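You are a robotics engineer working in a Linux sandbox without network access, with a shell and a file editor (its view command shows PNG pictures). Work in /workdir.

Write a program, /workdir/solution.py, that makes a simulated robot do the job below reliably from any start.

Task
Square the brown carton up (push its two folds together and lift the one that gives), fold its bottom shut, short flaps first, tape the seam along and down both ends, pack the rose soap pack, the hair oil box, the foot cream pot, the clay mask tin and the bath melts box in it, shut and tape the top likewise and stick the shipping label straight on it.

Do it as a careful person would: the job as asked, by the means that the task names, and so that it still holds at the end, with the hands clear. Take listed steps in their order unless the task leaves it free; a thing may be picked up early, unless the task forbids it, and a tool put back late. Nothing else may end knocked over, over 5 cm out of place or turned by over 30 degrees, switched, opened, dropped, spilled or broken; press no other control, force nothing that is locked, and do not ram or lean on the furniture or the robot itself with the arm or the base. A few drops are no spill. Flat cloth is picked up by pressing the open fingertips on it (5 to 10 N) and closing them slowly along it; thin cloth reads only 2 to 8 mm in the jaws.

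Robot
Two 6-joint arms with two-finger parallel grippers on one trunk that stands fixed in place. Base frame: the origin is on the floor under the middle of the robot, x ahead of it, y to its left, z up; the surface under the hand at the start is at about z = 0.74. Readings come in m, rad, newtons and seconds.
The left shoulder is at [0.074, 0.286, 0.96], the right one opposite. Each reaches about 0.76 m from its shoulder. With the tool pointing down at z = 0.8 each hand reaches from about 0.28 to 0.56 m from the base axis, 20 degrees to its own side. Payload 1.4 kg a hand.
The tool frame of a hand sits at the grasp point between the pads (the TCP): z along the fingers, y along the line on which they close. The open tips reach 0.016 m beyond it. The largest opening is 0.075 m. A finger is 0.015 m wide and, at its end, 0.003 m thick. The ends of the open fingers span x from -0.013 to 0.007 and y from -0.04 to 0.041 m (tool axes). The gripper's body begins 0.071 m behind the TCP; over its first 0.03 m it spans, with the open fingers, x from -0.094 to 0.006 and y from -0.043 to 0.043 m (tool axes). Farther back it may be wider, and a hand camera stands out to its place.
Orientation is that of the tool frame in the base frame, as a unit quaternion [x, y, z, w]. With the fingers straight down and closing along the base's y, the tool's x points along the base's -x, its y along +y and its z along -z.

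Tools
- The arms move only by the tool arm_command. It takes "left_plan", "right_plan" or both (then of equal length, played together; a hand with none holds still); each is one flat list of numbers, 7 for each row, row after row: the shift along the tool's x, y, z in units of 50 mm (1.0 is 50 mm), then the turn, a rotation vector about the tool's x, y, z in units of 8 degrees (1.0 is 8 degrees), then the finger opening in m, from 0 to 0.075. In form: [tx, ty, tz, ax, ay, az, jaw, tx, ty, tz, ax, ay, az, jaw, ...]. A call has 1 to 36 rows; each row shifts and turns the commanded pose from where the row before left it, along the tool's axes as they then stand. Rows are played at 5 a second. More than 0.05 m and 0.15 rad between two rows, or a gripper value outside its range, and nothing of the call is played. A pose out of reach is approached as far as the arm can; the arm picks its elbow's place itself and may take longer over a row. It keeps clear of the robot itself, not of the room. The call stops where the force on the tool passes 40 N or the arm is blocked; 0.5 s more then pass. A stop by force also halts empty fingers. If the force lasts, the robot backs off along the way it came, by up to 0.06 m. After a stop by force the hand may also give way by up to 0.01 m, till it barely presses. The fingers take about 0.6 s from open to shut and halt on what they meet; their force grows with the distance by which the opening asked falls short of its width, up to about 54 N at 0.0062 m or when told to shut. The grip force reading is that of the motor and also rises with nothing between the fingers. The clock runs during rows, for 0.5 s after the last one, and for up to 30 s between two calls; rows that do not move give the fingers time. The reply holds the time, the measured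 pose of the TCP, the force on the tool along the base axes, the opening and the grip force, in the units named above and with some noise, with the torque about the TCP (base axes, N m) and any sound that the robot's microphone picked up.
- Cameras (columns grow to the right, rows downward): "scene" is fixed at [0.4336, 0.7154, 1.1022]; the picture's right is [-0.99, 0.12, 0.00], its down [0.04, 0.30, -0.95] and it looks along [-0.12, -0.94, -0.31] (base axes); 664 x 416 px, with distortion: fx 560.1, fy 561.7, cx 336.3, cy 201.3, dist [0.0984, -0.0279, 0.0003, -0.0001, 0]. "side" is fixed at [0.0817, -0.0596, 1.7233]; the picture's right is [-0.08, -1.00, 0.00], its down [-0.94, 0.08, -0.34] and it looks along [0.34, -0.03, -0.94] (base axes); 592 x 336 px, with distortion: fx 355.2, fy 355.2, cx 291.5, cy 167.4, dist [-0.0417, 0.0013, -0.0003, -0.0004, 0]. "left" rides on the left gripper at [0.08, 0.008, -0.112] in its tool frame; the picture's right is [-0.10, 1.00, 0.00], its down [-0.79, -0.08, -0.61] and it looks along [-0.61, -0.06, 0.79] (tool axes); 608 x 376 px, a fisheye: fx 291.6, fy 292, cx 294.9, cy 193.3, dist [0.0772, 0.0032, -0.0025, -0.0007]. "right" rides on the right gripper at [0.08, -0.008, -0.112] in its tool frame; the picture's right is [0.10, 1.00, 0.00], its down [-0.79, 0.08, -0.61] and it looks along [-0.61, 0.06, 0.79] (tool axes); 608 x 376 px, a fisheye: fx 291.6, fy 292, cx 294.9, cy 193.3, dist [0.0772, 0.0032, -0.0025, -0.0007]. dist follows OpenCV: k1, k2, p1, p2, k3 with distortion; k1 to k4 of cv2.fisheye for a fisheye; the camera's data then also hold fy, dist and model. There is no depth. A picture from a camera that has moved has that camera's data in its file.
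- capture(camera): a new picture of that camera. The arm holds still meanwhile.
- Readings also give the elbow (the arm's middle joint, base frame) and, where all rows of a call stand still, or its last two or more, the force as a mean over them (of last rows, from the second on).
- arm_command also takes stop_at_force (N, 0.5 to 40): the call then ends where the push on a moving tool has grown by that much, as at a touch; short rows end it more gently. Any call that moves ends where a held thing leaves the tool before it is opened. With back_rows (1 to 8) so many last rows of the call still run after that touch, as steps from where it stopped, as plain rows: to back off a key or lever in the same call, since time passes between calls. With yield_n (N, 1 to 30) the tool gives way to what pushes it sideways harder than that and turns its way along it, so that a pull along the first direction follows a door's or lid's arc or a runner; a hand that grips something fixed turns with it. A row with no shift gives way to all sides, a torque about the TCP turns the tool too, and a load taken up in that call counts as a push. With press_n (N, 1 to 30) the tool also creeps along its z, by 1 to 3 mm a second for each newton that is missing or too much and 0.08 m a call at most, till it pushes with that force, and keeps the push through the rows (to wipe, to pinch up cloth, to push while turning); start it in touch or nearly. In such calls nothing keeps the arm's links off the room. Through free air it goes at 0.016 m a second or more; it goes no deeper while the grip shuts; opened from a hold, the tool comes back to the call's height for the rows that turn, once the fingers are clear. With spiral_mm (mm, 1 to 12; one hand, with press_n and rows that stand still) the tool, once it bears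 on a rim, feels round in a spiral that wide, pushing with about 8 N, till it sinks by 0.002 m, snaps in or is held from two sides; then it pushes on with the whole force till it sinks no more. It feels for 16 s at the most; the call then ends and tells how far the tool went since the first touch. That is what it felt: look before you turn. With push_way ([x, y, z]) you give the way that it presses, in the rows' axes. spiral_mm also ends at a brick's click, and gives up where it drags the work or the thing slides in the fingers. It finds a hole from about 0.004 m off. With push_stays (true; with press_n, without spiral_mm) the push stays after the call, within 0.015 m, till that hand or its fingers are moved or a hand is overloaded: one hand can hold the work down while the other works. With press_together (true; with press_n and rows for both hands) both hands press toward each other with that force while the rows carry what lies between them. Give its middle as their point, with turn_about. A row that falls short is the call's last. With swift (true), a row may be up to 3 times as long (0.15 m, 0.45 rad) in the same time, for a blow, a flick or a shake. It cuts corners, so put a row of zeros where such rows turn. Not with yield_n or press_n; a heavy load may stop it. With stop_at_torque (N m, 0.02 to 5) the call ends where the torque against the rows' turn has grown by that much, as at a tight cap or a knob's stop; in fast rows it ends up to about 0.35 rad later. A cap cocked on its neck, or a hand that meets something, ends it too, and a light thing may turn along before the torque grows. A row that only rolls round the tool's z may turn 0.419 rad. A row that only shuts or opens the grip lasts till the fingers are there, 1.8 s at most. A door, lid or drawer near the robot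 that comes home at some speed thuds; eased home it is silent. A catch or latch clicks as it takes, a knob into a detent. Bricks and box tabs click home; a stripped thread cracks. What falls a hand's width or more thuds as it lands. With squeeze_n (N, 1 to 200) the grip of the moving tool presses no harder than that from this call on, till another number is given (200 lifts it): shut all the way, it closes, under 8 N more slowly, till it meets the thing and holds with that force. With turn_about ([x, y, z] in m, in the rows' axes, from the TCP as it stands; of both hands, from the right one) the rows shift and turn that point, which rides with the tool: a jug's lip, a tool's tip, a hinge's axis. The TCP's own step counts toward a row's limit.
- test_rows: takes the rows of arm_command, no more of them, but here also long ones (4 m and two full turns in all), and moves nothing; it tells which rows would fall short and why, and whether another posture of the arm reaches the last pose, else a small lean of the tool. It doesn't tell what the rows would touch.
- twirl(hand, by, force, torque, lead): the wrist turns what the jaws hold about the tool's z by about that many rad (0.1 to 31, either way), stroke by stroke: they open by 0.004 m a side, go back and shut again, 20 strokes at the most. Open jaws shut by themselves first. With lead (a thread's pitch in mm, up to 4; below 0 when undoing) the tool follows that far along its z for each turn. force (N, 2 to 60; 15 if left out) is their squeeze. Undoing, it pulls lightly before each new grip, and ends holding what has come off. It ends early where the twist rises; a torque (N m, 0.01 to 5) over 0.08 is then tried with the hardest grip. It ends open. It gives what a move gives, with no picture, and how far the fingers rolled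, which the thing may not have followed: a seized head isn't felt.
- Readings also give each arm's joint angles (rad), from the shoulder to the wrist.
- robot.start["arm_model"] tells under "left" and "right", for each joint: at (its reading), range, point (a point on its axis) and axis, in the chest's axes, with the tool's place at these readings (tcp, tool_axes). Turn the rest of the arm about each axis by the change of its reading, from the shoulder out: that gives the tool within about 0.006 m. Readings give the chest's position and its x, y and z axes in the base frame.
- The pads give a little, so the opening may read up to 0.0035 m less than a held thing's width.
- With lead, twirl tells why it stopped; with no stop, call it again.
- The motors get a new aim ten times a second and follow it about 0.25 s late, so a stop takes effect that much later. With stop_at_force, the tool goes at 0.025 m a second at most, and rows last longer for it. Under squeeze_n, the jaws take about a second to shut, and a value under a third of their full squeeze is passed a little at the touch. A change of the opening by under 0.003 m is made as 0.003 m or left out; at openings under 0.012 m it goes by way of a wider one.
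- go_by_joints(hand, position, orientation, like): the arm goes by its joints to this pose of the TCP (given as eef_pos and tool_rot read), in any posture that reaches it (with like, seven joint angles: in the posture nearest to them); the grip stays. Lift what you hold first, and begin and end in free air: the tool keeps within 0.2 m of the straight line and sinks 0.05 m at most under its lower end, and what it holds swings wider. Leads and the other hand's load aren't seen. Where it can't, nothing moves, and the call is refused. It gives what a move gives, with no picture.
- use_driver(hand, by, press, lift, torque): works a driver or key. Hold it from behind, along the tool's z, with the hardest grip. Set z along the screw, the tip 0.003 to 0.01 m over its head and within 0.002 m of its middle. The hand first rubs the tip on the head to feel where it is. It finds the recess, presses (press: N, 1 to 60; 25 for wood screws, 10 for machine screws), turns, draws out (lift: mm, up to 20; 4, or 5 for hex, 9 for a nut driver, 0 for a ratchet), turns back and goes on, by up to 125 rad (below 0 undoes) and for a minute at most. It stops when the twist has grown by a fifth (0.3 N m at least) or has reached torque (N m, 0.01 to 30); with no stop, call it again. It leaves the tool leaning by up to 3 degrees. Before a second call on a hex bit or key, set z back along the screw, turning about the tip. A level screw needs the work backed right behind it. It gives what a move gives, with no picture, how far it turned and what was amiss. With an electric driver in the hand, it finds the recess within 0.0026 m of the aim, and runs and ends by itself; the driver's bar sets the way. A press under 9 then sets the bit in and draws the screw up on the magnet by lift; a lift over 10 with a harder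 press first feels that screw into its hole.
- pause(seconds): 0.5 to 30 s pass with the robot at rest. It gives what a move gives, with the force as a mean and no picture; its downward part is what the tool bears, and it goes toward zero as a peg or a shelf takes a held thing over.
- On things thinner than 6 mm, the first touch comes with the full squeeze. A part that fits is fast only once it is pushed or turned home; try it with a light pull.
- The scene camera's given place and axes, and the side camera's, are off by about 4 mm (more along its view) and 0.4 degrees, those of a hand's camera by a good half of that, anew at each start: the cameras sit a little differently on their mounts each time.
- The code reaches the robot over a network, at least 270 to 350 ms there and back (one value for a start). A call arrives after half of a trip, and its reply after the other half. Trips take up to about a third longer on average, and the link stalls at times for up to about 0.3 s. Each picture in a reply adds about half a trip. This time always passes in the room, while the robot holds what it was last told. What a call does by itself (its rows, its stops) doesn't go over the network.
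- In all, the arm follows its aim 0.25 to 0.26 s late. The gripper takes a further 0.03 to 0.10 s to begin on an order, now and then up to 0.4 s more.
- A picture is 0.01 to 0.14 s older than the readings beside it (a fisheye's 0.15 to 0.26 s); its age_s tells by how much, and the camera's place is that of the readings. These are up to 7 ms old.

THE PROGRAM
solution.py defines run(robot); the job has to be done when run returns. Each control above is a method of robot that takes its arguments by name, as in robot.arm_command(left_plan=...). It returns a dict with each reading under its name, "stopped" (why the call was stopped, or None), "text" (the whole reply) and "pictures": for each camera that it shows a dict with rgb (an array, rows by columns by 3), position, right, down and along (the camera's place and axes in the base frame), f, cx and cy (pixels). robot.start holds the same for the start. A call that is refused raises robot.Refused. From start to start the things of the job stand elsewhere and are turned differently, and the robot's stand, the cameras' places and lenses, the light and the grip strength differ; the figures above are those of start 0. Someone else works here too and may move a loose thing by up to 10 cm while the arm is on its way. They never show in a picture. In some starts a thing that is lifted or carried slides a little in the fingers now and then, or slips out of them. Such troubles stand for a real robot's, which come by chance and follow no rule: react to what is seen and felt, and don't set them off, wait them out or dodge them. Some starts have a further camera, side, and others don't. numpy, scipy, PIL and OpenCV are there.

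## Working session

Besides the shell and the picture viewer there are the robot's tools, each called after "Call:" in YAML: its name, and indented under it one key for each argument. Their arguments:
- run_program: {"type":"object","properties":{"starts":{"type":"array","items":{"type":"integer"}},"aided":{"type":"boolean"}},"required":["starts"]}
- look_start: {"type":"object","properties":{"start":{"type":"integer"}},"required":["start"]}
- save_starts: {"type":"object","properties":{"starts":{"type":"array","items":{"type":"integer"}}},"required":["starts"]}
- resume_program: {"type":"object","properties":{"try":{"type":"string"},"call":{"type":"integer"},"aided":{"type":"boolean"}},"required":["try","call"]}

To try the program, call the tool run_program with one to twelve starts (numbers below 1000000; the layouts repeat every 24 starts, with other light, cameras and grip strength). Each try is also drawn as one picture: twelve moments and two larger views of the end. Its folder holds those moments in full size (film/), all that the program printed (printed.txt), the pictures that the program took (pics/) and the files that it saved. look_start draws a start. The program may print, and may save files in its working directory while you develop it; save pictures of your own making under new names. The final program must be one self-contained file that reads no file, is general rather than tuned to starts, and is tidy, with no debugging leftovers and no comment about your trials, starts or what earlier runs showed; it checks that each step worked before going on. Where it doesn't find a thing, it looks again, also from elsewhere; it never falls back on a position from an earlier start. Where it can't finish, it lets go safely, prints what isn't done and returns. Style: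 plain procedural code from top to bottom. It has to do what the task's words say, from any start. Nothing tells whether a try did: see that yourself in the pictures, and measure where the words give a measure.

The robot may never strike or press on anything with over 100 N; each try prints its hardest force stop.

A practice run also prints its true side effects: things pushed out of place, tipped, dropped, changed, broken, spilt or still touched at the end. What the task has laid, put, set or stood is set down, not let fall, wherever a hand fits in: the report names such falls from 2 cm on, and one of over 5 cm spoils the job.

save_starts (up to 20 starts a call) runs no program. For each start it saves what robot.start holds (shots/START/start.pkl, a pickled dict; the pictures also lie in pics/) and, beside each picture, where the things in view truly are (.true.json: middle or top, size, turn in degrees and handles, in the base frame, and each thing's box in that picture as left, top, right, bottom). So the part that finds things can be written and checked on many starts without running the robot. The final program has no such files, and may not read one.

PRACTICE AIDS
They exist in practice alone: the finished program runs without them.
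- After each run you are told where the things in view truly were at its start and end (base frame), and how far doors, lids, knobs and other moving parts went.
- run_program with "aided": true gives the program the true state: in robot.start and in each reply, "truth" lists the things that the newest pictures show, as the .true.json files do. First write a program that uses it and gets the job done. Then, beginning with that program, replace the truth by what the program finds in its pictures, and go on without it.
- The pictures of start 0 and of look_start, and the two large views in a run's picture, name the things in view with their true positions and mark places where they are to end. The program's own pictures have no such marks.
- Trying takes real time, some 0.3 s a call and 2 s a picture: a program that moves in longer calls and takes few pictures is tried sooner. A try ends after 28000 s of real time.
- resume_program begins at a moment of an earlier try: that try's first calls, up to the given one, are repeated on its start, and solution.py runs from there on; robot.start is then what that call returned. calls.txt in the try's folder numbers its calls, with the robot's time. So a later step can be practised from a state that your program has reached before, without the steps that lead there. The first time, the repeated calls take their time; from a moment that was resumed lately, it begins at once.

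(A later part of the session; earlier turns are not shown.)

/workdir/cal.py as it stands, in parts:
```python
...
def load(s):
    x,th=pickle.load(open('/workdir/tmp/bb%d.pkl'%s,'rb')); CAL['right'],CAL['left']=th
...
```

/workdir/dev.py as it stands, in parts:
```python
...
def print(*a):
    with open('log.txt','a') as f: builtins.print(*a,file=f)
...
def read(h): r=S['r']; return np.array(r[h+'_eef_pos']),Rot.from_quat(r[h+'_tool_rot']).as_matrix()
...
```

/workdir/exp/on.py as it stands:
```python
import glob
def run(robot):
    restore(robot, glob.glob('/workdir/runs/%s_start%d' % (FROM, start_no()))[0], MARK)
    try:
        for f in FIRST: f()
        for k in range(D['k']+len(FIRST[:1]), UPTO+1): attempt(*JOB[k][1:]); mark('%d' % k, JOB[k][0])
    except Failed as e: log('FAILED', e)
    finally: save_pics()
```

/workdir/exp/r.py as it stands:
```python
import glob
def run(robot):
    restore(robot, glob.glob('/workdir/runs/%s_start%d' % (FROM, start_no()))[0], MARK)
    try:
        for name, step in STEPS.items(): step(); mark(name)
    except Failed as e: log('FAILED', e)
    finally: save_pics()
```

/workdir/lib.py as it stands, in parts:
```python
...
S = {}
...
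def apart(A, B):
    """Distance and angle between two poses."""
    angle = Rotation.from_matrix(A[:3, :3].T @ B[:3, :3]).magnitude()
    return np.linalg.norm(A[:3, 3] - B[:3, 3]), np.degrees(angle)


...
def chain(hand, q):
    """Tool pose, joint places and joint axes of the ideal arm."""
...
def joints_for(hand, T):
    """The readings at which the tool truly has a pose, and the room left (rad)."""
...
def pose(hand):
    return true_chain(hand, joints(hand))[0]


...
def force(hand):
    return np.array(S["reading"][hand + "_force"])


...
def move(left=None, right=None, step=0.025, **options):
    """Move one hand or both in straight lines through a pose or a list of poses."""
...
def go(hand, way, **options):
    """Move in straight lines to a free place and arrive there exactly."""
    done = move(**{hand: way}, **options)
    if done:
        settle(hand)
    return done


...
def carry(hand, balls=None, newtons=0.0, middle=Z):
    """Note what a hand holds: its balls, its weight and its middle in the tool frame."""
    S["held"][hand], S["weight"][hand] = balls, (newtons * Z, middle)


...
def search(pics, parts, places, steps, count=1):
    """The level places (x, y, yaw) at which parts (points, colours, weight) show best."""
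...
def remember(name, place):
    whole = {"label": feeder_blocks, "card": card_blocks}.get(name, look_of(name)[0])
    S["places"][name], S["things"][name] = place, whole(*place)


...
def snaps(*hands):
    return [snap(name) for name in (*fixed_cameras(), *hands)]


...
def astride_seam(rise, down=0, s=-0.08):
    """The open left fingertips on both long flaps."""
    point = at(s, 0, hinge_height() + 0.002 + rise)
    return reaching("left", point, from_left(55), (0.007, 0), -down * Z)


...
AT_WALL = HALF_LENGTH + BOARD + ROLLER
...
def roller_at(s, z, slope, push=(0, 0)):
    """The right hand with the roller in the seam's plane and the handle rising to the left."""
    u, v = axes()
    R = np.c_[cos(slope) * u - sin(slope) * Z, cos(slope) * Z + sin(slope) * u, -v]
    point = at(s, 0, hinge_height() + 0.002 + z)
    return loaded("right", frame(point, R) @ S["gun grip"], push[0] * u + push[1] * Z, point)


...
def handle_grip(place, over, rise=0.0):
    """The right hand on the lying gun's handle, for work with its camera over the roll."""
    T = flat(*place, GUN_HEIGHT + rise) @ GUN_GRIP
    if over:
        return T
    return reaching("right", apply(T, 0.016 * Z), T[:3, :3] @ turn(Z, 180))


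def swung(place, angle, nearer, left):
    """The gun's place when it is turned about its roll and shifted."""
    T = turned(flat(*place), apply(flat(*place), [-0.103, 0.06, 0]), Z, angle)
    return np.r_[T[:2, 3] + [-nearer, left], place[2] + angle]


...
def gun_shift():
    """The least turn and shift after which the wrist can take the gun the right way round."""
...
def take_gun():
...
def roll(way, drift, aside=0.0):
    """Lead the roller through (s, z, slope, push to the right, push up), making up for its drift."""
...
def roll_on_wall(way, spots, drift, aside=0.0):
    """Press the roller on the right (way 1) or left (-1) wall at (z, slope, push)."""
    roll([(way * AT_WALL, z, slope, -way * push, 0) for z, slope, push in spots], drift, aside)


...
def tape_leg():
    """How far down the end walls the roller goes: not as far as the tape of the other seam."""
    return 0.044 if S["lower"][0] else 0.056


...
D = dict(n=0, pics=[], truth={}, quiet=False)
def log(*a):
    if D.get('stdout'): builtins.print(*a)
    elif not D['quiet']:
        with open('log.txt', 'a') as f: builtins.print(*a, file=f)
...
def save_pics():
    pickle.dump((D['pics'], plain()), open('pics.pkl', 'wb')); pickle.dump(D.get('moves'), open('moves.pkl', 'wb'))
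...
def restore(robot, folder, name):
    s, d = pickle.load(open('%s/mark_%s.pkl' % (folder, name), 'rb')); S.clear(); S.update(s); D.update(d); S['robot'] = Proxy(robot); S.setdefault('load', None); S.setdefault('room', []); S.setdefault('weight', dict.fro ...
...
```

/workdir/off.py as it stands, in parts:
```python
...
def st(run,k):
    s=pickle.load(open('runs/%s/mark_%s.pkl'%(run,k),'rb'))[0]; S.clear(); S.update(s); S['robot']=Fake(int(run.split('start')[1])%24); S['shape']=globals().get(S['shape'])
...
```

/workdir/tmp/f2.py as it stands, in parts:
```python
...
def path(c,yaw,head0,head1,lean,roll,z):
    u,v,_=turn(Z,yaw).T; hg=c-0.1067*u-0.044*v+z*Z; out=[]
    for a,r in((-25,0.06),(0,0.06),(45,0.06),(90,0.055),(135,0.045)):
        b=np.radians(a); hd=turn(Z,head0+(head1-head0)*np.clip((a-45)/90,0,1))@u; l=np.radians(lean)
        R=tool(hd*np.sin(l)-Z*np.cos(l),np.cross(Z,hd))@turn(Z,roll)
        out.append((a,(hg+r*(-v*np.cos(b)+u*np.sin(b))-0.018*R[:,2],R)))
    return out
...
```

View /workdir/runs/111_start72/film.png

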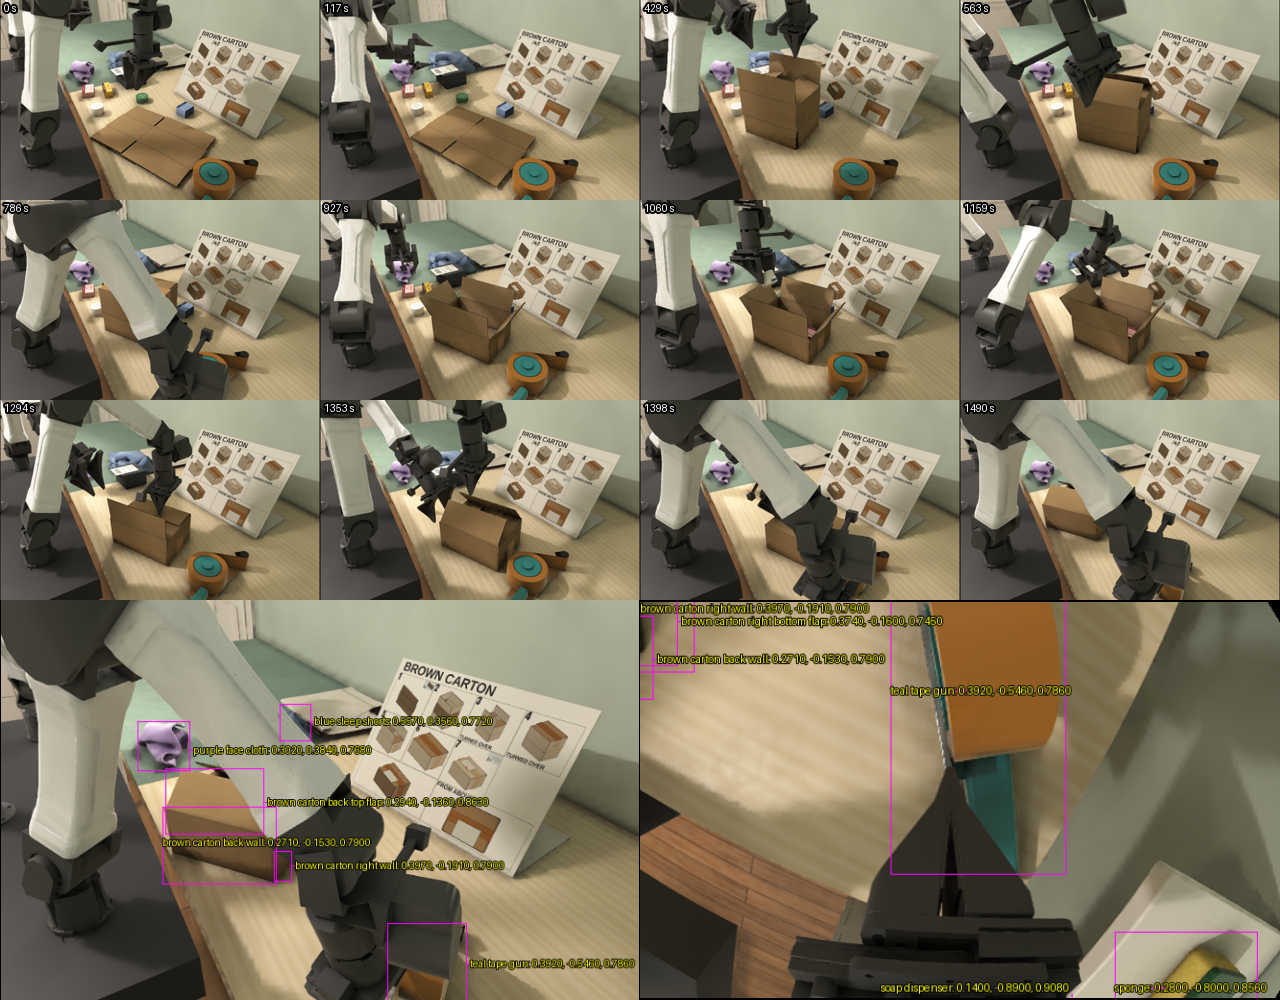

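```bash
cd /workdir; for d in runs/109* runs/110* runs/111*; do echo $d | cut -c6-; awk '/ astride /{a=$0} /wall is off/{if(!w)w=$5} / half /{print "   ", substr(a,index(a,"| l"),32), "wall",w, substr($0,index($0,"| l"),32); w=""} /== end/{} /laid/{w=""} /ready/{w=""}' $d/log.txt; done; awk "/^== ready15/{p=1} p" runs/111_start72/log.txt | cut -c1-150 | head -70
```

```text
109_start23
    | l 427 -132 916 F -1 0 17 w69.5 wall -1.3 | l 425 -131 906 F 1 -1 27 w69.5
    | l 436 -154 842 F 0 0 18 w70.4  wall -0.9 | l 433 -152 832 F 0 0 27 w70.4 
109_start25
    | l 400 -137 916 F 0 0 18 w69.6  wall -5.2 | l 401 -135 907 F -1 1 27 w69.6
    | l 412 -133 842 F 0 0 19 w69.9  wall 0.2 | l 410 -131 833 F 1 1 27 w69.9 
109_start26
    | l 378 -141 918 F -1 1 18 w69.9 wall 1.7 | l 378 -141 909 F 0 1 25 w69.9 
    | l 401 -176 845 F 0 0 17 w69.4  wall 1.7 | l 398 -174 834 F 0 0 26 w69.4 
109_start28
    | l 335 -98 920 F -1 0 17 w69.7  wall 1.1 | l 333 -94 911 F 0 0 24 w69.7 |
109_start29
    | l 367 -129 918 F 0 -1 17 w70.4 wall 1.1 | l 367 -127 910 F 0 -2 24 w70.4
    | l 398 -170 844 F -1 0 18 w69.5 wall 0.3 | l 399 -169 834 F 0 -1 24 w69.5
109_start35
    | l 328 -88 917 F -1 0 17 w69.8  wall 1.7 | l 323 -82 909 F 1 0 26 w69.8 |
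    | l 368 -134 842 F -1 1 16 w69.8 wall 0.1 | l 361 -126 834 F 0 0 26 w69.8 
109_start37
    | l 322 -92 919 F -1 0 17 w69.6  wall 0.8 | l 319 -93 910 F 0 0 26 w69.6 |
109_start41
    | l 308 -134 917 F 0 1 17 w69.8  wall 0.9 | l 308 -130 909 F 0 1 26 w69.8 
110_start28
    | l 345 -125 918 F -2 1 18 w69.9 wall -1.2 | l 344 -122 910 F 1 0 25 w69.9 
    | l 372 -174 843 F 1 0 18 w69.9  wall -0.6 | l 371 -171 834 F 0 0 26 w69.9 
110_start37
    | l 330 -121 918 F -1 1 16 w69.6 wall -1.6 | l 325 -123 909 F 0 -1 26 w69.6
    | l 385 -133 838 F -6 10 24 w70. wall 8.1 | l 392 -146 853 F 0 1 2 w70.5 |
110_start49
    | l 403 -87 916 F 0 0 17 w70.2 | wall -1.6 | l 402 -81 908 F 2 0 26 w70.2 |
    | l 404 -78 911 F -5 6 20 w69.9  wall 15.1 | l 410 -91 899 F -7 9 31 w69.9 
110_start51
    | l 332 -99 919 F 0 1 17 w69.6 | wall -2.5 | l 328 -95 911 F 0 1 26 w69.6 |
    | l 377 -100 844 F -1 0 16 w69.9 wall -0.2 | l 373 -97 836 F 0 0 25 w69.9 |
110_start54
    | l 395 -102 917 F -1 0 18 w69.5 wall -6.0 | l 388 -103 909 F -1 0 27 w69.5
    | l 404 -166 843 F 0 0 18 w70.1  wall 1.2 | l 399 -165 834 F 0 -1 28 w70.1
110_start56
    | l 327 -94 919 F 0 0 18 w70.3 | wall 0.1 | l 322 -92 911 F 0 0 27 w70.3 |
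110_start58
    | l 319 -92 918 F 0 0 16 w69.8 | wall 0.3 | l 314 -90 910 F 0 1 26 w69.8 |
    | l 339 -128 908 F -5 6 22 w69.9 wall 16.1 | l 346 -139 899 F -7 7 33 w70.1
110_start60
    | l 334 -85 920 F 0 0 16 w70.2 | wall 0.9 | l 331 -81 911 F 0 1 24 w70.2 |
110_start62
    | l 340 -93 920 F -1 0 17 w69.5  wall 1.5 | l 339 -88 910 F 0 -1 26 w69.5 
    | l 368 -151 843 F 0 0 16 w69.9  wall 1.3 | l 368 -145 834 F 0 0 26 w69.9 
110_start63
    | l 331 -89 918 F 0 1 18 w70.1 | wall -1.4 | l 329 -86 909 F 0 2 27 w70.0 |
110_start65
    | l 323 -132 918 F -1 0 18 w69.5 wall -0.3 | l 322 -128 909 F 0 0 26 w69.5 
    | l 349 -174 842 F -1 -1 18 w69. wall -0.8 | l 344 -170 833 F -1 0 27 w69.7
110_start66
    | l 358 -122 918 F 0 0 18 w70.3  wall 2.0 | l 356 -118 908 F 0 0 27 w70.3 
    | l 390 -172 842 F -1 0 19 w70.3 wall 3.2 | l 390 -164 833 F 0 -1 28 w70.3
111_start55
    | l 342 -121 917 F 1 0 18 w69.9  wall -1.3 | l 337 -122 908 F 0 1 26 w69.9 
    | l 385 -164 843 F 0 0 17 w69.9  wall -0.3 | l 381 -163 833 F 0 -1 27 w69.9
111_start57
    | l 367 -83 919 F 0 0 17 w70.0 | wall -1.7 | l 365 -81 910 F -1 0 25 w70.0 
    | l 390 -112 843 F -1 0 17 w69.9 wall 0.3 | l 387 -107 835 F 0 0 26 w69.9 
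111_start64
    | l 348 -75 921 F 0 0 16 w70.4 | wall 0.1 | l 348 -72 911 F 0 1 23 w70.4 |
    | l 336 -65 909 F -4 6 19 w69.7  wall -32.6 | l 309 -26 847 F 0 2 3 w69.8 | 
    | l 379 -99 846 F 0 0 17 w70.0 | wall -1.3 | l 378 -93 837 F 0 0 24 w70.0 |
111_start67
    | l 391 -139 916 F -1 1 18 w69.5 wall -1.8 | l 392 -135 907 F 0 0 28 w69.5 
111_start68
    | l 369 -92 919 F 0 0 16 w69.8 | wall 1.0 | l 367 -89 910 F 0 0 23 w69.8 |
    | l 377 -114 844 F 0 1 16 w70.2  wall 2.4 | l 376 -110 836 F 0 -1 25 w70.2
111_start70
    | l 350 -162 917 F 0 1 17 w69.9  wall -2.8 | l 346 -162 908 F 0 -1 25 w69.9
111_start72
    | l 327 -92 916 F 0 0 18 w69.6 | wall 1.0 | l 323 -86 909 F 0 1 27 w69.6 |
    | l 362 -220 840 F 0 0 18 w70.2  wall -33.9 | l 366 -234 853 F -1 1 6 w70.2 
111_start73
    | l 418 -81 916 F 0 0 17 w69.8 | wall -0.7 | l 416 -78 908 F 1 0 25 w69.8 |
    | l 405 -131 843 F 0 -1 18 w69.6 wall -4.2 | l 403 -131 833 F 0 1 26 w69.6 
111_start80
    | l 331 -90 918 F 0 1 17 w69.9 | wall 0.3 | l 324 -92 910 F 0 1 26 w69.9 |
    | l 353 -116 843 F 0 0 18 w69.5  wall 1.2 | l 346 -113 836 F 1 -1 29 w69.5
111_start82
    | l 326 -89 918 F -1 0 17 w69.7  wall -1.9 | l 322 -83 910 F 0 1 26 w69.7 |
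    | l 366 -150 842 F 1 0 17 w69.7  wall 2.9 | l 361 -144 834 F 0 0 27 w69.7 
111_start84
    | l 341 -82 921 F 0 0 16 w69.9 | wall -0.1 | l 338 -80 912 F 1 0 24 w69.9 |
    | l 365 -143 844 F 0 0 16 w69.9  wall 2.4 | l 366 -138 836 F 0 0 26 w69.9 
111_start87
    | l 334 -93 918 F -1 1 17 w70.1  wall -2.1 | l 330 -87 909 F -1 0 28 w70.1 
    | l 373 -107 844 F -1 -1 19 w69. wall -2.9 | l 370 -106 835 F -1 1 28 w69.7
== ready15 at call 740 t=1391 
travel right 2 corners 20 rows
   seen gun [ 0.556 -0.496 21.884] edges 0.67 err 148 3 yaw -0.1
travel right 4 corners 30 rows
   in hand [0.007 0.    0.    0.262 0.506 0.714] 0.64
   [761] roll 128 -44 97 0 0 at 122 -7 -54 dr 4 4 6 F 6 1 -3 r 17
   [762] roll 128 -44 97 0 0 at 126 -6 -48 dr 5 8 8 F -5 -2 -5 r 17
   [763] roll 128 -44 97 0 0 at 126 -4 -46 dr 7 10 10 F -5 -1 -5 r 17
   [764] roll 122 -44 97 0 0 at 123 -1 -47 dr 6 11 11 F 5 0 -4 r 17
   [765] roll 120 -44 97 -3 0 at 122 1 -45 dr 6 11 12 F 6 0 -6 r 17
   [766] roll 120 -44 97 -5.5 0 at 81 0 -37 dr 6 10 8 F 3 -1 -7 r 18
   [767] roll 120 -34 97 -5.5 0 at 82 2 -30 dr 6 9 5 F 3 1 -6 r 18
   [768] roll 120 -26 97 -5.5 0 at 82 0 -23 dr 6 9 3 F 4 1 -7 r 18
   [769] roll 120 -17 97 -5.5 0 at 81 1 -15 dr 6 8 3 F 2 0 -6 r 18
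   [770] roll 120 -8 97 -5.5 0 at 81 0 -7 dr 6 8 2 F 3 1 -7 r 18
   [771] roll 120 -8 97 -3 0 at 87 0 -7 dr 6 8 2 F 3 0 -4 r 18
   wall is off by -33.9
   [772] roll 120 1 96 -2 0 at 112 1 -5 dr 6 7 5 F 6 1 -3 r 18
   [773] roll 118 16 94 0 0 at 125 2 15 dr 2 6 6 F 0 0 -6 r 18
   [774] roll 118 16 94 0 0 at 120 -2 13 dr 2 7 8 F 5 2 -4 r 18
   [775] roll 86 17 90 0 0 at 102 2 18 dr -4 6 7 F 6 1 -1 r 18
   [776] roll 86 17 90 0 0 at 102 2 19 dr -10 4 6 F 5 1 -1 r 18
   [777] roll 86 17 90 0 0 at 101 2 19 dr -15 3 5 F 5 1 -1 r 18
   [778] roll 86 12 90 0 -3 at 104 -2 9 dr -15 4 5 F 7 1 -3 r 18
   [779] roll 86 12 89 0 -6 at 105 -3 8 dr -15 6 5 F 6 1 -2 r 18
   [780] roll 72 12 86 0 -6 at 97 -3 9 dr -15 8 5 F 8 2 -2 r 18
   [781] roll 59 12 84 0 -6 at 83 -3 9 dr -15 10 5 F 7 0 -1 r 18
   [782] roll 46 12 82 0 -6 at 65 -2 9 dr -15 11 5 F 8 3 -1 r 18
   [783] roll 33 12 80 0 -6 at 47 -2 10 dr -15 12 5 F 6 2 -1 r 18
   [784] roll 20 12 78 0 -6 at 29 0 10 dr -15 12 5 F 5 2 -2 r 18
[784] half t=1460 | l 366 -234 853 F -1 1 6 w70.2 | r 414 -277 1047 F 4 -4 -2 w21.8
holder [(0.015, 33, array([ -0.02,   1.3 ,   1.  , -25.  ])), (-0.005, 24, array([-0.02,  1.3 ,  0.6 ,  0.  ])), (-0.017, 15, array([-0.02,  1.3 ,  0.
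travel left 2 corners 30 rows
   [787] roll 10 12 74 0 -6 at 5 5 11 dr -12 9 5 F 4 1 1 r 18
   [788] roll 0 12 69 0 -6 at -11 0 10 dr -6 9 5 F 3 2 0 r 18
   [789] roll -11 12 64 0 -6 at -22 -10 1 dr 0 15 5 F 2 4 -3 r 18
   [790] roll -21 12 60 0 -6 at -30 -16 -8 dr 5 15 5 F 1 0 -1 r 18
TROUBLE [791] the roller has run off the lid
travel right 4 corners 34 rows
   [792] STOPPED stopped in row 34 (right hand): the held thing left the tool; the commanded pose is now the measured
   [792] heard: snap
```

```bash
cd /workdir; cat r.sh on.sh; cat build.py; cat > exp/t1.py <<'E'
def tru(cam='scene'): return D['truth']
def wall_truth(): pass
def inspect_ends(): pass
def run(robot):
    restore(robot, '/workdir/runs/111_start67', 'ready5')
    try:
        take_gun()
        old = note
        def note2(reply):
            old(reply)
            log('   ', D['n'], 'L', np.round(1000*pose('left')[:3,3]), np.round(force('left'),1), np.round(reply['left_torque'],2), 'R', np.round(force('right'),1), [l for l in reply['text'].splitlines() if not l.startswith(('t:', 'left_', 'right_', 'chest'))])
        globals()['note'] = note2
        drift = np.zeros(3)
        low = -tape_leg()
        go("right", [roller_at(AT_WALL + 0.03, -0.02, 97), roller_at(AT_WALL + 0.015, low, 97)])
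        move(left=astride_seam(0, 29), step=0.012)
        roll([(AT_WALL + 0.008, low, 97, 0, 0), (AT_WALL + 0.002, low, 97, 0, 0)], drift)
        roll_on_wall(1, [(low, 97, 3)] + [(z, 97, 5.5) for z in np.linspace(low, -0.008, 5)[:2]], drift)
        snaps('left')
    finally: save_pics()
E
python3 build.py exp/t1.py
```

```text
#!/bin/bash
# r.sh FROM MARK "name=step,..."
cd /workdir; python3 build.py exp/r.py "FROM='$1';MARK='$2';STEPS=dict($3)"
#!/bin/bash
# on.sh FROM MARK UPTO [rest of the current step as a list of functions]
cd /workdir; python3 build.py exp/on.py "FROM='$1';MARK='$2';UPTO=$3;FIRST=[$4]"
"""build.py final | build.py EXP [text to add] | imported: load()"""
import sys,glob,re,os
os.chdir(os.path.dirname(os.path.abspath(__file__)))
def parts(): return ''.join(open(f).read() for f in sorted(glob.glob('src/p*.py')))
def dev(): return re.sub(r'#D ','',parts())+'\n'+open('src/dev.py').read()
open('lib.py','w').write(dev())
if __name__=='__main__':
    a=sys.argv[1:]
    if a and a[0]=='final': open('solution.py','w').write(re.sub(r'^ *#D .*\n','',parts(),flags=re.M).rstrip()+'\n')
    elif a: open('solution.py','w').write(dev()+'\n'+open(a[0]).read()+'\n'+'\n'.join(a[1:])+'\n')
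```

Call:
resume_program:
  try: "111_start67"
  call: 294
  aided: true

```text
start 67: the program ran to its end; ended at 660 s after 35 calls; force stops 0; side effects: order carton back bottom is still touched; order carton front bottom is still touched; order gun is still touched; picture: runs/112_start67/film.png
truly, at the start (base frame, m): brown carton middle [0.455, -0.257, 0.742], turned -90.0 degrees; rose soap pack middle [0.354, 0.013, 0.754], turned -141.0 degrees; brown carton inside top [0.413, -0.257, 0.818], turned -90.0 degrees; hair oil box middle [0.562, 0.042, 0.757], turned -84.0 degrees; foot cream pot middle [0.355, -0.09, 0.759], turned -73.0 degrees; clay mask tin middle [0.548, -0.091, 0.754], turned -69.0 degrees; bath melts box middle [0.657, -0.235, 0.758], turned 86.0 degrees; shipping label middle [0.661, -0.01, 0.815], turned -86.0 degrees; brown carton front bottom flap middle [0.369, -0.257, 0.742], turned to 0.0 degrees (shut 90.0, open 0.0); brown carton back bottom flap middle [0.369, -0.407, 0.751], turned to 0.0 degrees (shut 90.0, open 0.0); brown carton left bottom flap middle [0.373, -0.227, 0.748], turned to 0.0 degrees (shut 90.0, open 0.0); purple face cloth middle [0.402, 0.284, 0.768], its own corners [[0.425, 0.397, 0.743], [0.461, 0.28, 0.745], [0.368, 0.17, 0.743], [0.466, 0.302, 0.786]], 21% lying open; brown carton right bottom flap middle [0.373, -0.437, 0.744], turned to -0.0 degrees (shut 90.0, open 0.0); brown carton back wall middle [0.455, -0.407, 0.751], turned to 178.0 degrees (shut 90.0, open 0.0); brown carton left wall middle [0.455, -0.227, 0.748], turned to 2.0 degrees (shut 90.0, open 0.0); brown carton right wall middle [0.455, -0.438, 0.744], turned to 2.0 degrees (shut 90.0, open 0.0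)
truly, at the end (base frame, m): brown carton middle [0.359, -0.211, 0.864], turned -58.0 degrees; rose soap pack middle [0.354, 0.013, 0.754], turned -141.0 degrees; brown carton inside top [0.424, -0.171, 0.906], turned -58.0 degrees; hair oil box middle [0.562, 0.042, 0.757], turned -84.0 degrees; foot cream pot middle [0.346, -0.064, 0.759], turned -78.0 degrees; clay mask tin middle [0.437, 0.065, 0.754], turned -38.0 degrees; bath melts box middle [0.477, 0.004, 0.758], turned 61.0 degrees; shipping label middle [0.661, -0.01, 0.815], turned -86.0 degrees; brown carton left bottom flap middle [0.388, -0.114, 0.909], turned to 89.4 degrees (shut 90.0, open 0.0); brown carton back bottom flap middle [0.46, -0.153, 0.923], turned to 74.0 degrees (shut 90.0, open 0.0); brown carton front bottom flap middle [0.391, -0.191, 0.916], turned to 83.7 degrees (shut 90.0, open 0.0); teal tape gun middle [0.531, -0.355, 0.993], turned 129.0 degrees; brown carton left wall middle [0.369, -0.081, 0.864], turned to 88.5 degrees (shut 90.0, open 0.0); brown carton back wall middle [0.492, -0.133, 0.864], turned to 91.5 degrees (shut 90.0, open 0.0); brown carton right bottom flap middle [0.462, -0.23, 0.909], turned to 89.1 degrees (shut 90.0, open 0.0); brown carton right wall middle [0.481, -0.263, 0.864], turned to 88.5 degrees (shut 90.0, open 0.0)
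truly, parts that move: brown carton front bottom flap turns from 90 (shut) to 0 (open) degrees: 0 at the start, -1.4 to 90.3 on the way, 83.7 at the end; brown carton back bottom flap turns from 90 (shut) to 0 (open) degrees: 0 at the start, -16.6 to 90.3 on the way, 74 at the end; brown carton left bottom flap turns from 90 (shut) to 0 (open) degrees: 0 at the start, 0 to 131.3 on the way, 89.4 at the end; brown carton right bottom flap turns from 90 (shut) to 0 (open) degrees: -0 at the start, -0.4 to 129.9 on the way, 89.1 at the end; brown carton back wall turns from 90 (shut) to 0 (open) degrees: 178 at the start, 47.5 to 178 on the way, 91.5 at the end; brown carton left wall turns from 90 (shut) to 0 (open) degrees: 2 at the start, 2 to 104.3 on the way, 88.5 at the end; brown carton right wall turns from 90 (shut) to 0 (open) degrees: 2 at the start, 2 to 132.5 on the way, 88.5 at the end; brown carton left top flap turns from 90 (shut) to 0 (open) degrees: 0 at the start, 0 to 0.2 on the way, 0.2 at the end
```

```bash
cd /workdir; cat $(ls -d runs/* | tail -1)/log.txt | cut -c1-330
```

```text
travel right 2 corners 18 rows
   [400] right hand out of reach, approached as far as the arm can: row 3 (row 3: the arm can't take that pose from this posture; short by 0.004 m and 0.105 rad)
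   seen gun [ 0.658 -0.548 32.389] edges 0.38 err 137 37 yaw 5.4
   seen gun [ 0.666 -0.566 28.894] edges 0.64 err 145 19 yaw 1.9
travel right 2 corners 2 rows
   seen gun [ 0.667 -0.568 28.303] edges 0.69 err 146 17 yaw 1.3
travel right 3 corners 29 rows
   in hand [ 0.    -0.001  0.001  1.01   2.879 -0.7  ] 0.73
    421 L [ 401. -122.  917.] [-0.1  0.6 18.1] [-0.27  0.1   0.01] R [ 4.6 -3.8 -2.9] ["right joints allow a turn about the tool's z of: [2.618, -1.396]"]
    422 L [ 401. -122.  917.] [-0.7 -0.1 17.3] [-0.25  0.13 -0.04] R [ 3.8 -2.3 -3.1] ["right joints allow a turn about the tool's z of: [2.618, -1.396]"]
    423 L [ 403. -115.  907.] [ 1.4 -1.9 29.3] [-0.37  0.17  0.  ] R [ 2.7 -1.8 -2.7] ["left joints allow a turn about the tool's z of: [2.094, -2.094]"]
    424 L [ 414. -127.  930.] [-0.8  0.1  7.4] [ 0.01 -0.04  0.  ] R [ 3.9 -3.  -2.6] ["right joints allow a turn about the tool's z of: [2.618, -1.396]"]
   [424] roll 128 -56 97 0 0 at 122 -11 -64 dr 4 6 5 F 5 2 -3 r 0
    425 L [ 414. -127.  930.] [ 0.  -0.7  7.5] [ 0.03 -0.02  0.  ] R [-4.6  2.6 -5.5] ["right joints allow a turn about the tool's z of: [2.618, -1.396]"]
   [425] roll 128 -56 97 0 0 at 124 -11 -62 dr 6 12 9 F -5 -3 -6 r 0
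    426 L [ 414. -127.  930.] [0.6 0.6 7. ] [ 0.03 -0.05  0.  ] R [-5.1  1.4 -6.2] ["right joints allow a turn about the tool's z of: [2.618, -1.571]"]
   [426] roll 128 -56 97 0 0 at 128 -5 -60 dr 7 15 11 F -4 -4 -6 r 0
    427 L [ 414. -127.  930.] [-0.1  0.7  7.6] [ 0.03 -0.01 -0.03] R [ 4.7 -3.1 -2.4] ["right joints allow a turn about the tool's z of: [2.618, -1.571]"]
   [427] roll 122 -56 97 0 0 at 118 -4 -59 dr 9 15 13 F 5 2 -2 r 0
    428 L [ 414. -127.  930.] [0.1 1.3 7.4] [-0.02 -0.02  0.02] R [-5.1  2.9 -5.6] ["right joints allow a turn about the tool's z of: [2.618, -1.571]"]
   [428] roll 122 -56 97 0 0 at 125 -3 -55 dr 7 15 12 F -5 -3 -6 r 0
    429 L [ 414. -127.  930.] [0.  1.1 7.2] [-0.01 -0.07 -0.02] R [ 4.6 -3.9 -4. ] ["right joints allow a turn about the tool's z of: [2.443, -1.571]"]
   [429] roll 120 -56 97 -3 0 at 103 -2 -53 dr 7 15 10 F 6 2 -4 r 0
    430 L [ 414. -128.  930.] [-0.3  0.8  7.2] [-0.01  0.    0.05] R [ 4.1 -3.9 -3.3] ["right joints allow a turn about the tool's z of: [2.443, -1.745]"]
   [430] roll 120 -56 97 -5.5 0 at 76 -1 -48 dr 7 15 5 F 5 1 -3 r 0
    431 L [ 414. -128.  930.] [ 0.2 -0.1  6.4] [ 0.04 -0.01  0.02] R [ 2.8 -3.5 -3.1] ["right joints allow a turn about the tool's z of: [2.443, -1.745]"]
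   [431] roll 120 -44 97 -5.5 0 at 72 2 -36 dr 7 14 0 F 4 1 -3 r 0
```

```bash
cd /workdir; cat > tmp/gap.py <<'E'
import sys,pickle,glob,numpy as np,re
sys.path.insert(0,'/workdir')
import lib
from off import *
rows=[]
for d in sorted(glob.glob('runs/109*')+glob.glob('runs/110*')+glob.glob('runs/111*')):
    try: M=pickle.load(open(d+'/moves.pkl','rb'))
    except Exception: continue
    st(d[5:],'0')
    L=open(d+'/log.txt').read()
    for n,h,p,trim,q,w,_ in M:
        A=lib.chain(h,p[-1]+trim)[0]; P=lib.chain(h,q)[0]
        dist,ang=lib.apart(A,P)
        if dist>0.06:
            m=re.search(r'\[%d\] roll'%(n+1),L); rest=L[m.start():] if m else ''
            w=re.search(r'wall is off by (\S+)',rest)
            rows.append((dist,ang,np.degrees(np.abs(p[-1]+trim-q).max()),d[5:],n,h,w and w[1], np.round(np.degrees(p[-1]+trim-q))))
for r in sorted(rows,key=lambda r:-r[0])[:45]: print('%.3f %.1f %.1f'%r[:3],*r[3:])
print(len(rows))
E
python3 tmp/gap.py
```

```text
0.182 25.4 40.9 111_start72 786 left None [ 13. -11. -37.  41.  28.   4.]
0.144 25.0 35.2 111_start67 366 left None [  7.  -2. -33.  35.  26.  -3.]
0.125 25.8 21.7 111_start72 760 left -33.9 [ 0.  3.  1. 22.  1.  0.]
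0.124 25.9 19.1 110_start37 944 left None [ 0.  4.  1. 19.  3.  4.]
0.120 25.6 21.3 111_start67 314 left -37.9 [ 0.  2.  2. 21.  2. -2.]
0.120 25.1 21.4 109_start23 841 left -0.9 [ 0.  2.  1. 21.  1. -0.]
0.119 25.2 21.6 110_start65 842 left -0.8 [-0.  2.  1. 22.  0. -1.]
0.118 24.8 21.1 110_start66 731 left 3.2 [ 0.  2.  1. 21.  2. -2.]
0.118 24.6 20.4 110_start54 799 left 1.2 [ 0.  3.  2. 20.  2.  0.]
0.117 24.4 20.5 111_start82 769 left 2.9 [-0.  2.  2. 21.  2. -1.]
0.117 24.5 20.3 109_start23 313 left -1.3 [-0.  2.  2. 20.  1. -1.]
0.117 24.6 20.7 111_start80 762 left 1.2 [ 0.  2.  2. 21.  2. -0.]
0.116 24.8 21.2 111_start87 806 left -2.9 [-0.  2.  1. 21.  3. -2.]
0.116 24.2 20.4 111_start55 733 left -0.3 [ 0.  2.  2. 20.  1. -0.]
0.116 24.8 20.9 111_start67 419 left -1.8 [-0.  2.  2. 21.  1. -1.]
0.116 25.0 21.2 110_start66 297 left 2.0 [-0.  2.  1. 21.  1. -2.]
0.115 25.1 21.5 111_start87 363 left -2.1 [-0.  2.  2. 21.  2. -2.]
0.114 23.8 20.0 109_start25 795 left 0.2 [-0.  2.  2. 20.  2. -1.]
0.114 24.2 20.2 109_start25 288 left -5.2 [ 0.  2.  2. 20.  1. -1.]
0.114 24.8 21.5 110_start54 287 left -6.0 [ 0.  2.  1. 21. -0.  0.]
0.113 24.0 20.4 109_start35 827 left 0.1 [ 0.  2.  1. 20.  1.  0.]
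0.113 24.8 21.0 111_start87 372 left -2.1 [ 0.  2.  1. 21.  1. -2.]
0.113 24.7 21.0 110_start56 299 left 0.1 [-0.  2.  2. 21.  0. -1.]
0.113 23.9 20.3 110_start28 816 left -0.6 [ 0.  2.  1. 20.  1.  0.]
0.113 25.1 22.1 111_start72 314 left 1.0 [-0.  2.  1. 22. -0. -0.]
0.112 24.6 21.0 110_start56 310 left 0.1 [-0.  2.  1. 21.  0. -1.]
0.112 24.0 20.3 109_start35 331 left 1.7 [-0.  2.  2. 20.  0. -0.]
0.112 24.1 20.3 110_start37 441 left -1.6 [-0.  2.  2. 20.  0. -0.]
0.112 23.7 20.3 109_start26 823 left 1.7 [ 0.  2.  1. 20.  2. -0.]
0.112 23.6 20.0 109_start29 801 left 0.3 [ 0.  2.  1. 20.  2.  0.]
0.111 24.2 20.7 111_start55 285 left -1.3 [ 0.  2.  2. 21.  1.  0.]
0.111 24.3 20.7 109_start41 341 left 0.9 [ 0.  2.  1. 21. -0. -0.]
0.111 23.4 19.7 111_start57 736 left 0.3 [-0.  2.  1. 20.  4. -2.]
0.111 24.2 20.4 110_start63 317 left -1.4 [-0.  2.  2. 20.  1. -2.]
0.111 23.7 20.0 111_start70 397 left -2.8 [ 0.  2.  2. 20. -1.  1.]
0.110 24.0 20.5 111_start80 326 left 0.3 [ 0.  2.  2. 20.  1. -1.]
0.110 23.9 20.4 110_start49 313 left -1.6 [-0.  2.  2. 20.  1. -1.]
0.110 23.5 20.0 111_start73 784 left -4.2 [-0.  2.  1. 20.  3. -1.]
0.110 24.0 20.5 109_start26 309 left 1.7 [-0.  2.  1. 20.  1. -0.]
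0.110 23.8 20.3 110_start65 343 left -0.3 [-0.  2.  1. 20. -0. -1.]
0.110 24.0 20.4 111_start57 282 left -1.7 [-0.  2.  1. 20.  1. -1.]
0.109 23.3 19.9 110_start62 833 left 1.3 [ 0.  2.  1. 20.  2. -1.]
0.109 23.7 20.2 109_start29 286 left 1.1 [ 0.  2.  2. 20.  0. -0.]
0.109 23.5 20.4 111_start84 791 left 2.4 [-0.  2.  1. 20.  1. -1.]
0.109 24.0 20.7 110_start58 290 left 0.3 [ 0.  2.  1. 21. -0. -1.]
232
```

```bash
cd /workdir; cat >> tmp/gap.py <<'E'
print('----')
import collections
for r in sorted([r for r in rows if not (abs(r[7][3])>=17 and abs(r[7][2])<=3 and r[5]=='left' and abs(r[7][4])<=4)],key=lambda r:-r[0])[:25]: print('%.3f %.1f %.1f'%r[:3],*r[3:])
print(np.round(sorted(r[0] for r in rows),3)[::4])
E
python3 tmp/gap.py | sed -n '/----/,$p'; grep -n "def loaded" -A14 src/p1_base.py; grep -n "def giving" -A14 src/p1_base.py; grep -n "def choose" -A22 src/p2_world.py; grep -n "def ease" -A14 src/p2_world.py; grep -n "def remember" -A8 src/*.py
cat > tmp/g.py <<'E'
import sys; sys.path.insert(0,'/workdir')
from off import *
import lib
from lib import *
st('111_start67','end5'); D['stdout']=True
S['load']=None; carry('right'); remember('gun',np.array([0.672,-0.538,42.9]))
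for yaw in (0,10,20,30,43,55):
  pl=swung(S['places']['gun'],yaw-42.9,0,0)
  print(yaw,np.round(pl,3),[round(float(joints_for('right',handle_grip(pl,o,r))[1]),2) for o in (True,False) for r in (0,0.09,0.12)])
print(gun_shift())
E
python3 tmp/g.py
```

```text
----
0.182 25.4 40.9 111_start72 786 left None [ 13. -11. -37.  41.  28.   4.]
0.144 25.0 35.2 111_start67 366 left None [  7.  -2. -33.  35.  26.  -3.]
0.105 27.7 28.2 111_start67 365 left None [-0.  4. -4. 28.  2. -2.]
0.096 20.2 16.2 110_start58 452 left 16.1 [-0.  3.  1. 16. -0. -0.]
0.093 24.9 28.5 111_start72 785 left None [-0.  5. -9. 29.  0. -0.]
0.089 18.7 14.6 110_start49 438 left 15.1 [ 0.  3.  1. 15.  3. -0.]
0.088 23.9 17.4 111_start80 95 right None [  2.   0.   0.  12. -17.   7.]
0.086 5.1 23.6 109_start28 87 right None [  7.  12. -24.  13.   2.   4.]
0.085 19.6 31.7 111_start67 370 left None [ 11. -27.   8.  32.   2.  -9.]
0.083 17.1 14.3 110_start54 920 left None [ 0.  2.  1. 14.  1.  0.]
0.083 17.1 14.5 111_start82 879 left None [ 0.  1.  1. 15.  1. -0.]
0.081 14.8 23.0 109_start41 51 left None [23. -9. 12. -9.  2. 11.]
0.081 17.1 14.9 110_start66 853 left None [-0.  1.  1. 15.  1. -1.]
0.081 16.9 14.4 109_start23 964 left None [ 0.  2.  1. 14.  1. -0.]
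0.081 14.5 23.0 109_start41 49 left None [23. -9. 12. -9.  2. 11.]
0.080 13.7 12.8 111_start80 109 right None [-0. -7.  9. 13.  2. -2.]
0.080 21.6 15.8 111_start80 94 right None [  2.   0.   0.  11. -16.   6.]
0.080 13.5 12.4 111_start80 110 right None [-1. -7.  9. 12.  2. -2.]
0.079 16.4 13.4 111_start67 274 left None [-0.  2.  1. 13.  1. -1.]
0.079 16.8 14.6 109_start35 948 left None [-0.  1.  1. 15.  1. -0.]
0.079 16.3 14.1 111_start72 733 left None [ 0.  2. -0. 14.  0.  0.]
0.079 16.1 13.1 111_start57 848 left None [-0.  1.  2. 13.  2. -1.]
0.078 15.9 13.0 109_start26 943 left None [ 0.  1.  1. 13.  1. -0.]
0.078 16.0 13.4 109_start23 801 left None [ 0.  2.  1. 13.  1. -0.]
0.077 16.4 14.3 110_start65 816 left None [ 0.  2.  0. 14.  0. -0.]
[0.06  0.061 0.061 0.062 0.062 0.062 0.062 0.063 0.063 0.064 0.064 0.064 0.065 0.065 0.065 0.066 0.066 0.067 0.068 0.068 0.069 0.069 0.069 0.069 0.07  0.07  0.071 0.071 0.071 0.072 0.072 0.073 0.073
 0.074 0.074 0.075 0.075 0.077 0.078 0.079 0.081 0.083 0.088 0.098 0.102 0.105 0.107 0.109 0.11  0.11  0.111 0.112 0.113 0.114 0.116 0.117 0.118 0.124]
225:def loaded(hand, T, force, point):
226-    """The pose to ask of the soft joints so that at T a point pushes with a force."""
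227-    q = joints_for(hand, T)[0]
228-    bent = q + giving(hand, q, force, apply(inverse(T), point))
229-    return T @ inverse(chain(hand, q)[0]) @ chain(hand, bent)[0]
230-
231-
219:def giving(hand, q, force, point):
220-    """How far the soft joints give to a force on a point of the tool frame."""
221-    T, places, axes = chain(hand, q)
222-    return np.cross(axes, apply(T, point)[..., None, :] - places) @ force / STIFFNESS
223-
224-
225-def loaded(hand, T, force, point):
226-    """The pose to ask of the soft joints so that at T a point pushes with a force."""
227-    q = joints_for(hand, T)[0]
228-    bent = q + giving(hand, q, force, apply(inverse(T), point))
229-    return T @ inverse(chain(hand, q)[0]) @ chain(hand, bent)[0]
230-
231-
119:def choose(hand, poses_of, options, opening=None, skip=(), enough=0.015):
120-    """The first option whose poses are all comfortable, or else the best one."""
121-    best, chosen = -np.inf, None
122-    for option in options:
123-        poses = np.array(poses_of(*option))
124-        if joints_for(hand, poses)[1].min() * 0.1 <= best:
125-            continue
126-        score = ease(hand, poses, opening, skip).min()
127-        if score > best + 0.001:
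128-            best, chosen = score, tuple(option)
129-        if best >= enough:
130-            break
131-    #D log("choose", hand, poses_of.__name__, np.array(chosen), "ease %.3f" % best)
132-    return chosen, best
133-
134-
113:def ease(hand, poses, opening=None, skip=()):
114-    """How comfortable each pose is, in metres of clearance or of reach."""
115-    q, room = joints_for(hand, np.asarray(poses))
116-    return np.minimum(room * 0.1, clearance(hand, q, opening, skip))
117-
118-
119-def choose(hand, poses_of, options, opening=None, skip=(), enough=0.015):
120-    """The first option whose poses are all comfortable, or else the best one."""
121-    best, chosen = -np.inf, None
122-    for option in options:
123-        poses = np.array(poses_of(*option))
124-        if joints_for(hand, poses)[1].min() * 0.1 <= best:
125-            continue
126-        score = ease(hand, poses, opening, skip).min()
127-        if score > best + 0.001:
src/p6_things.py:152:def remember(name, place):
src/p6_things.py-153-    whole = {"label": feeder_blocks, "card": card_blocks}.get(name, look_of(name)[0])
src/p6_things.py-154-    S["places"][name], S["things"][name] = place, whole(*place)
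src/p6_things.py-155-
src/p6_things.py-156-
0 [ 0.659 -0.624  0.   ] [-0.34, -0.34, -0.34, 0.68, 0.49, 0.4]
10 [ 0.668 -0.605 10.   ] [-0.12, -0.12, -0.12, 0.48, 0.31, 0.21]
20 [ 0.673 -0.585 20.   ] [0.08, 0.08, 0.08, 0.27, 0.12, 0.12]
30 [ 0.675 -0.565 30.   ] [0.25, 0.13, 0.05, 0.11, 0.1, 0.11]
43 [ 0.672 -0.538 43.   ] [-0.24, -0.35, -0.42, -0.23, -0.36, -0.43]
55 [ 0.664 -0.514 55.   ] [-0.68, -0.78, -0.84, -0.51, -0.66, -0.73]
choose right taking [0.    0.06  0.025] ease 0.013
(np.float64(0.0), np.float64(0.06), np.float64(0.025))
```

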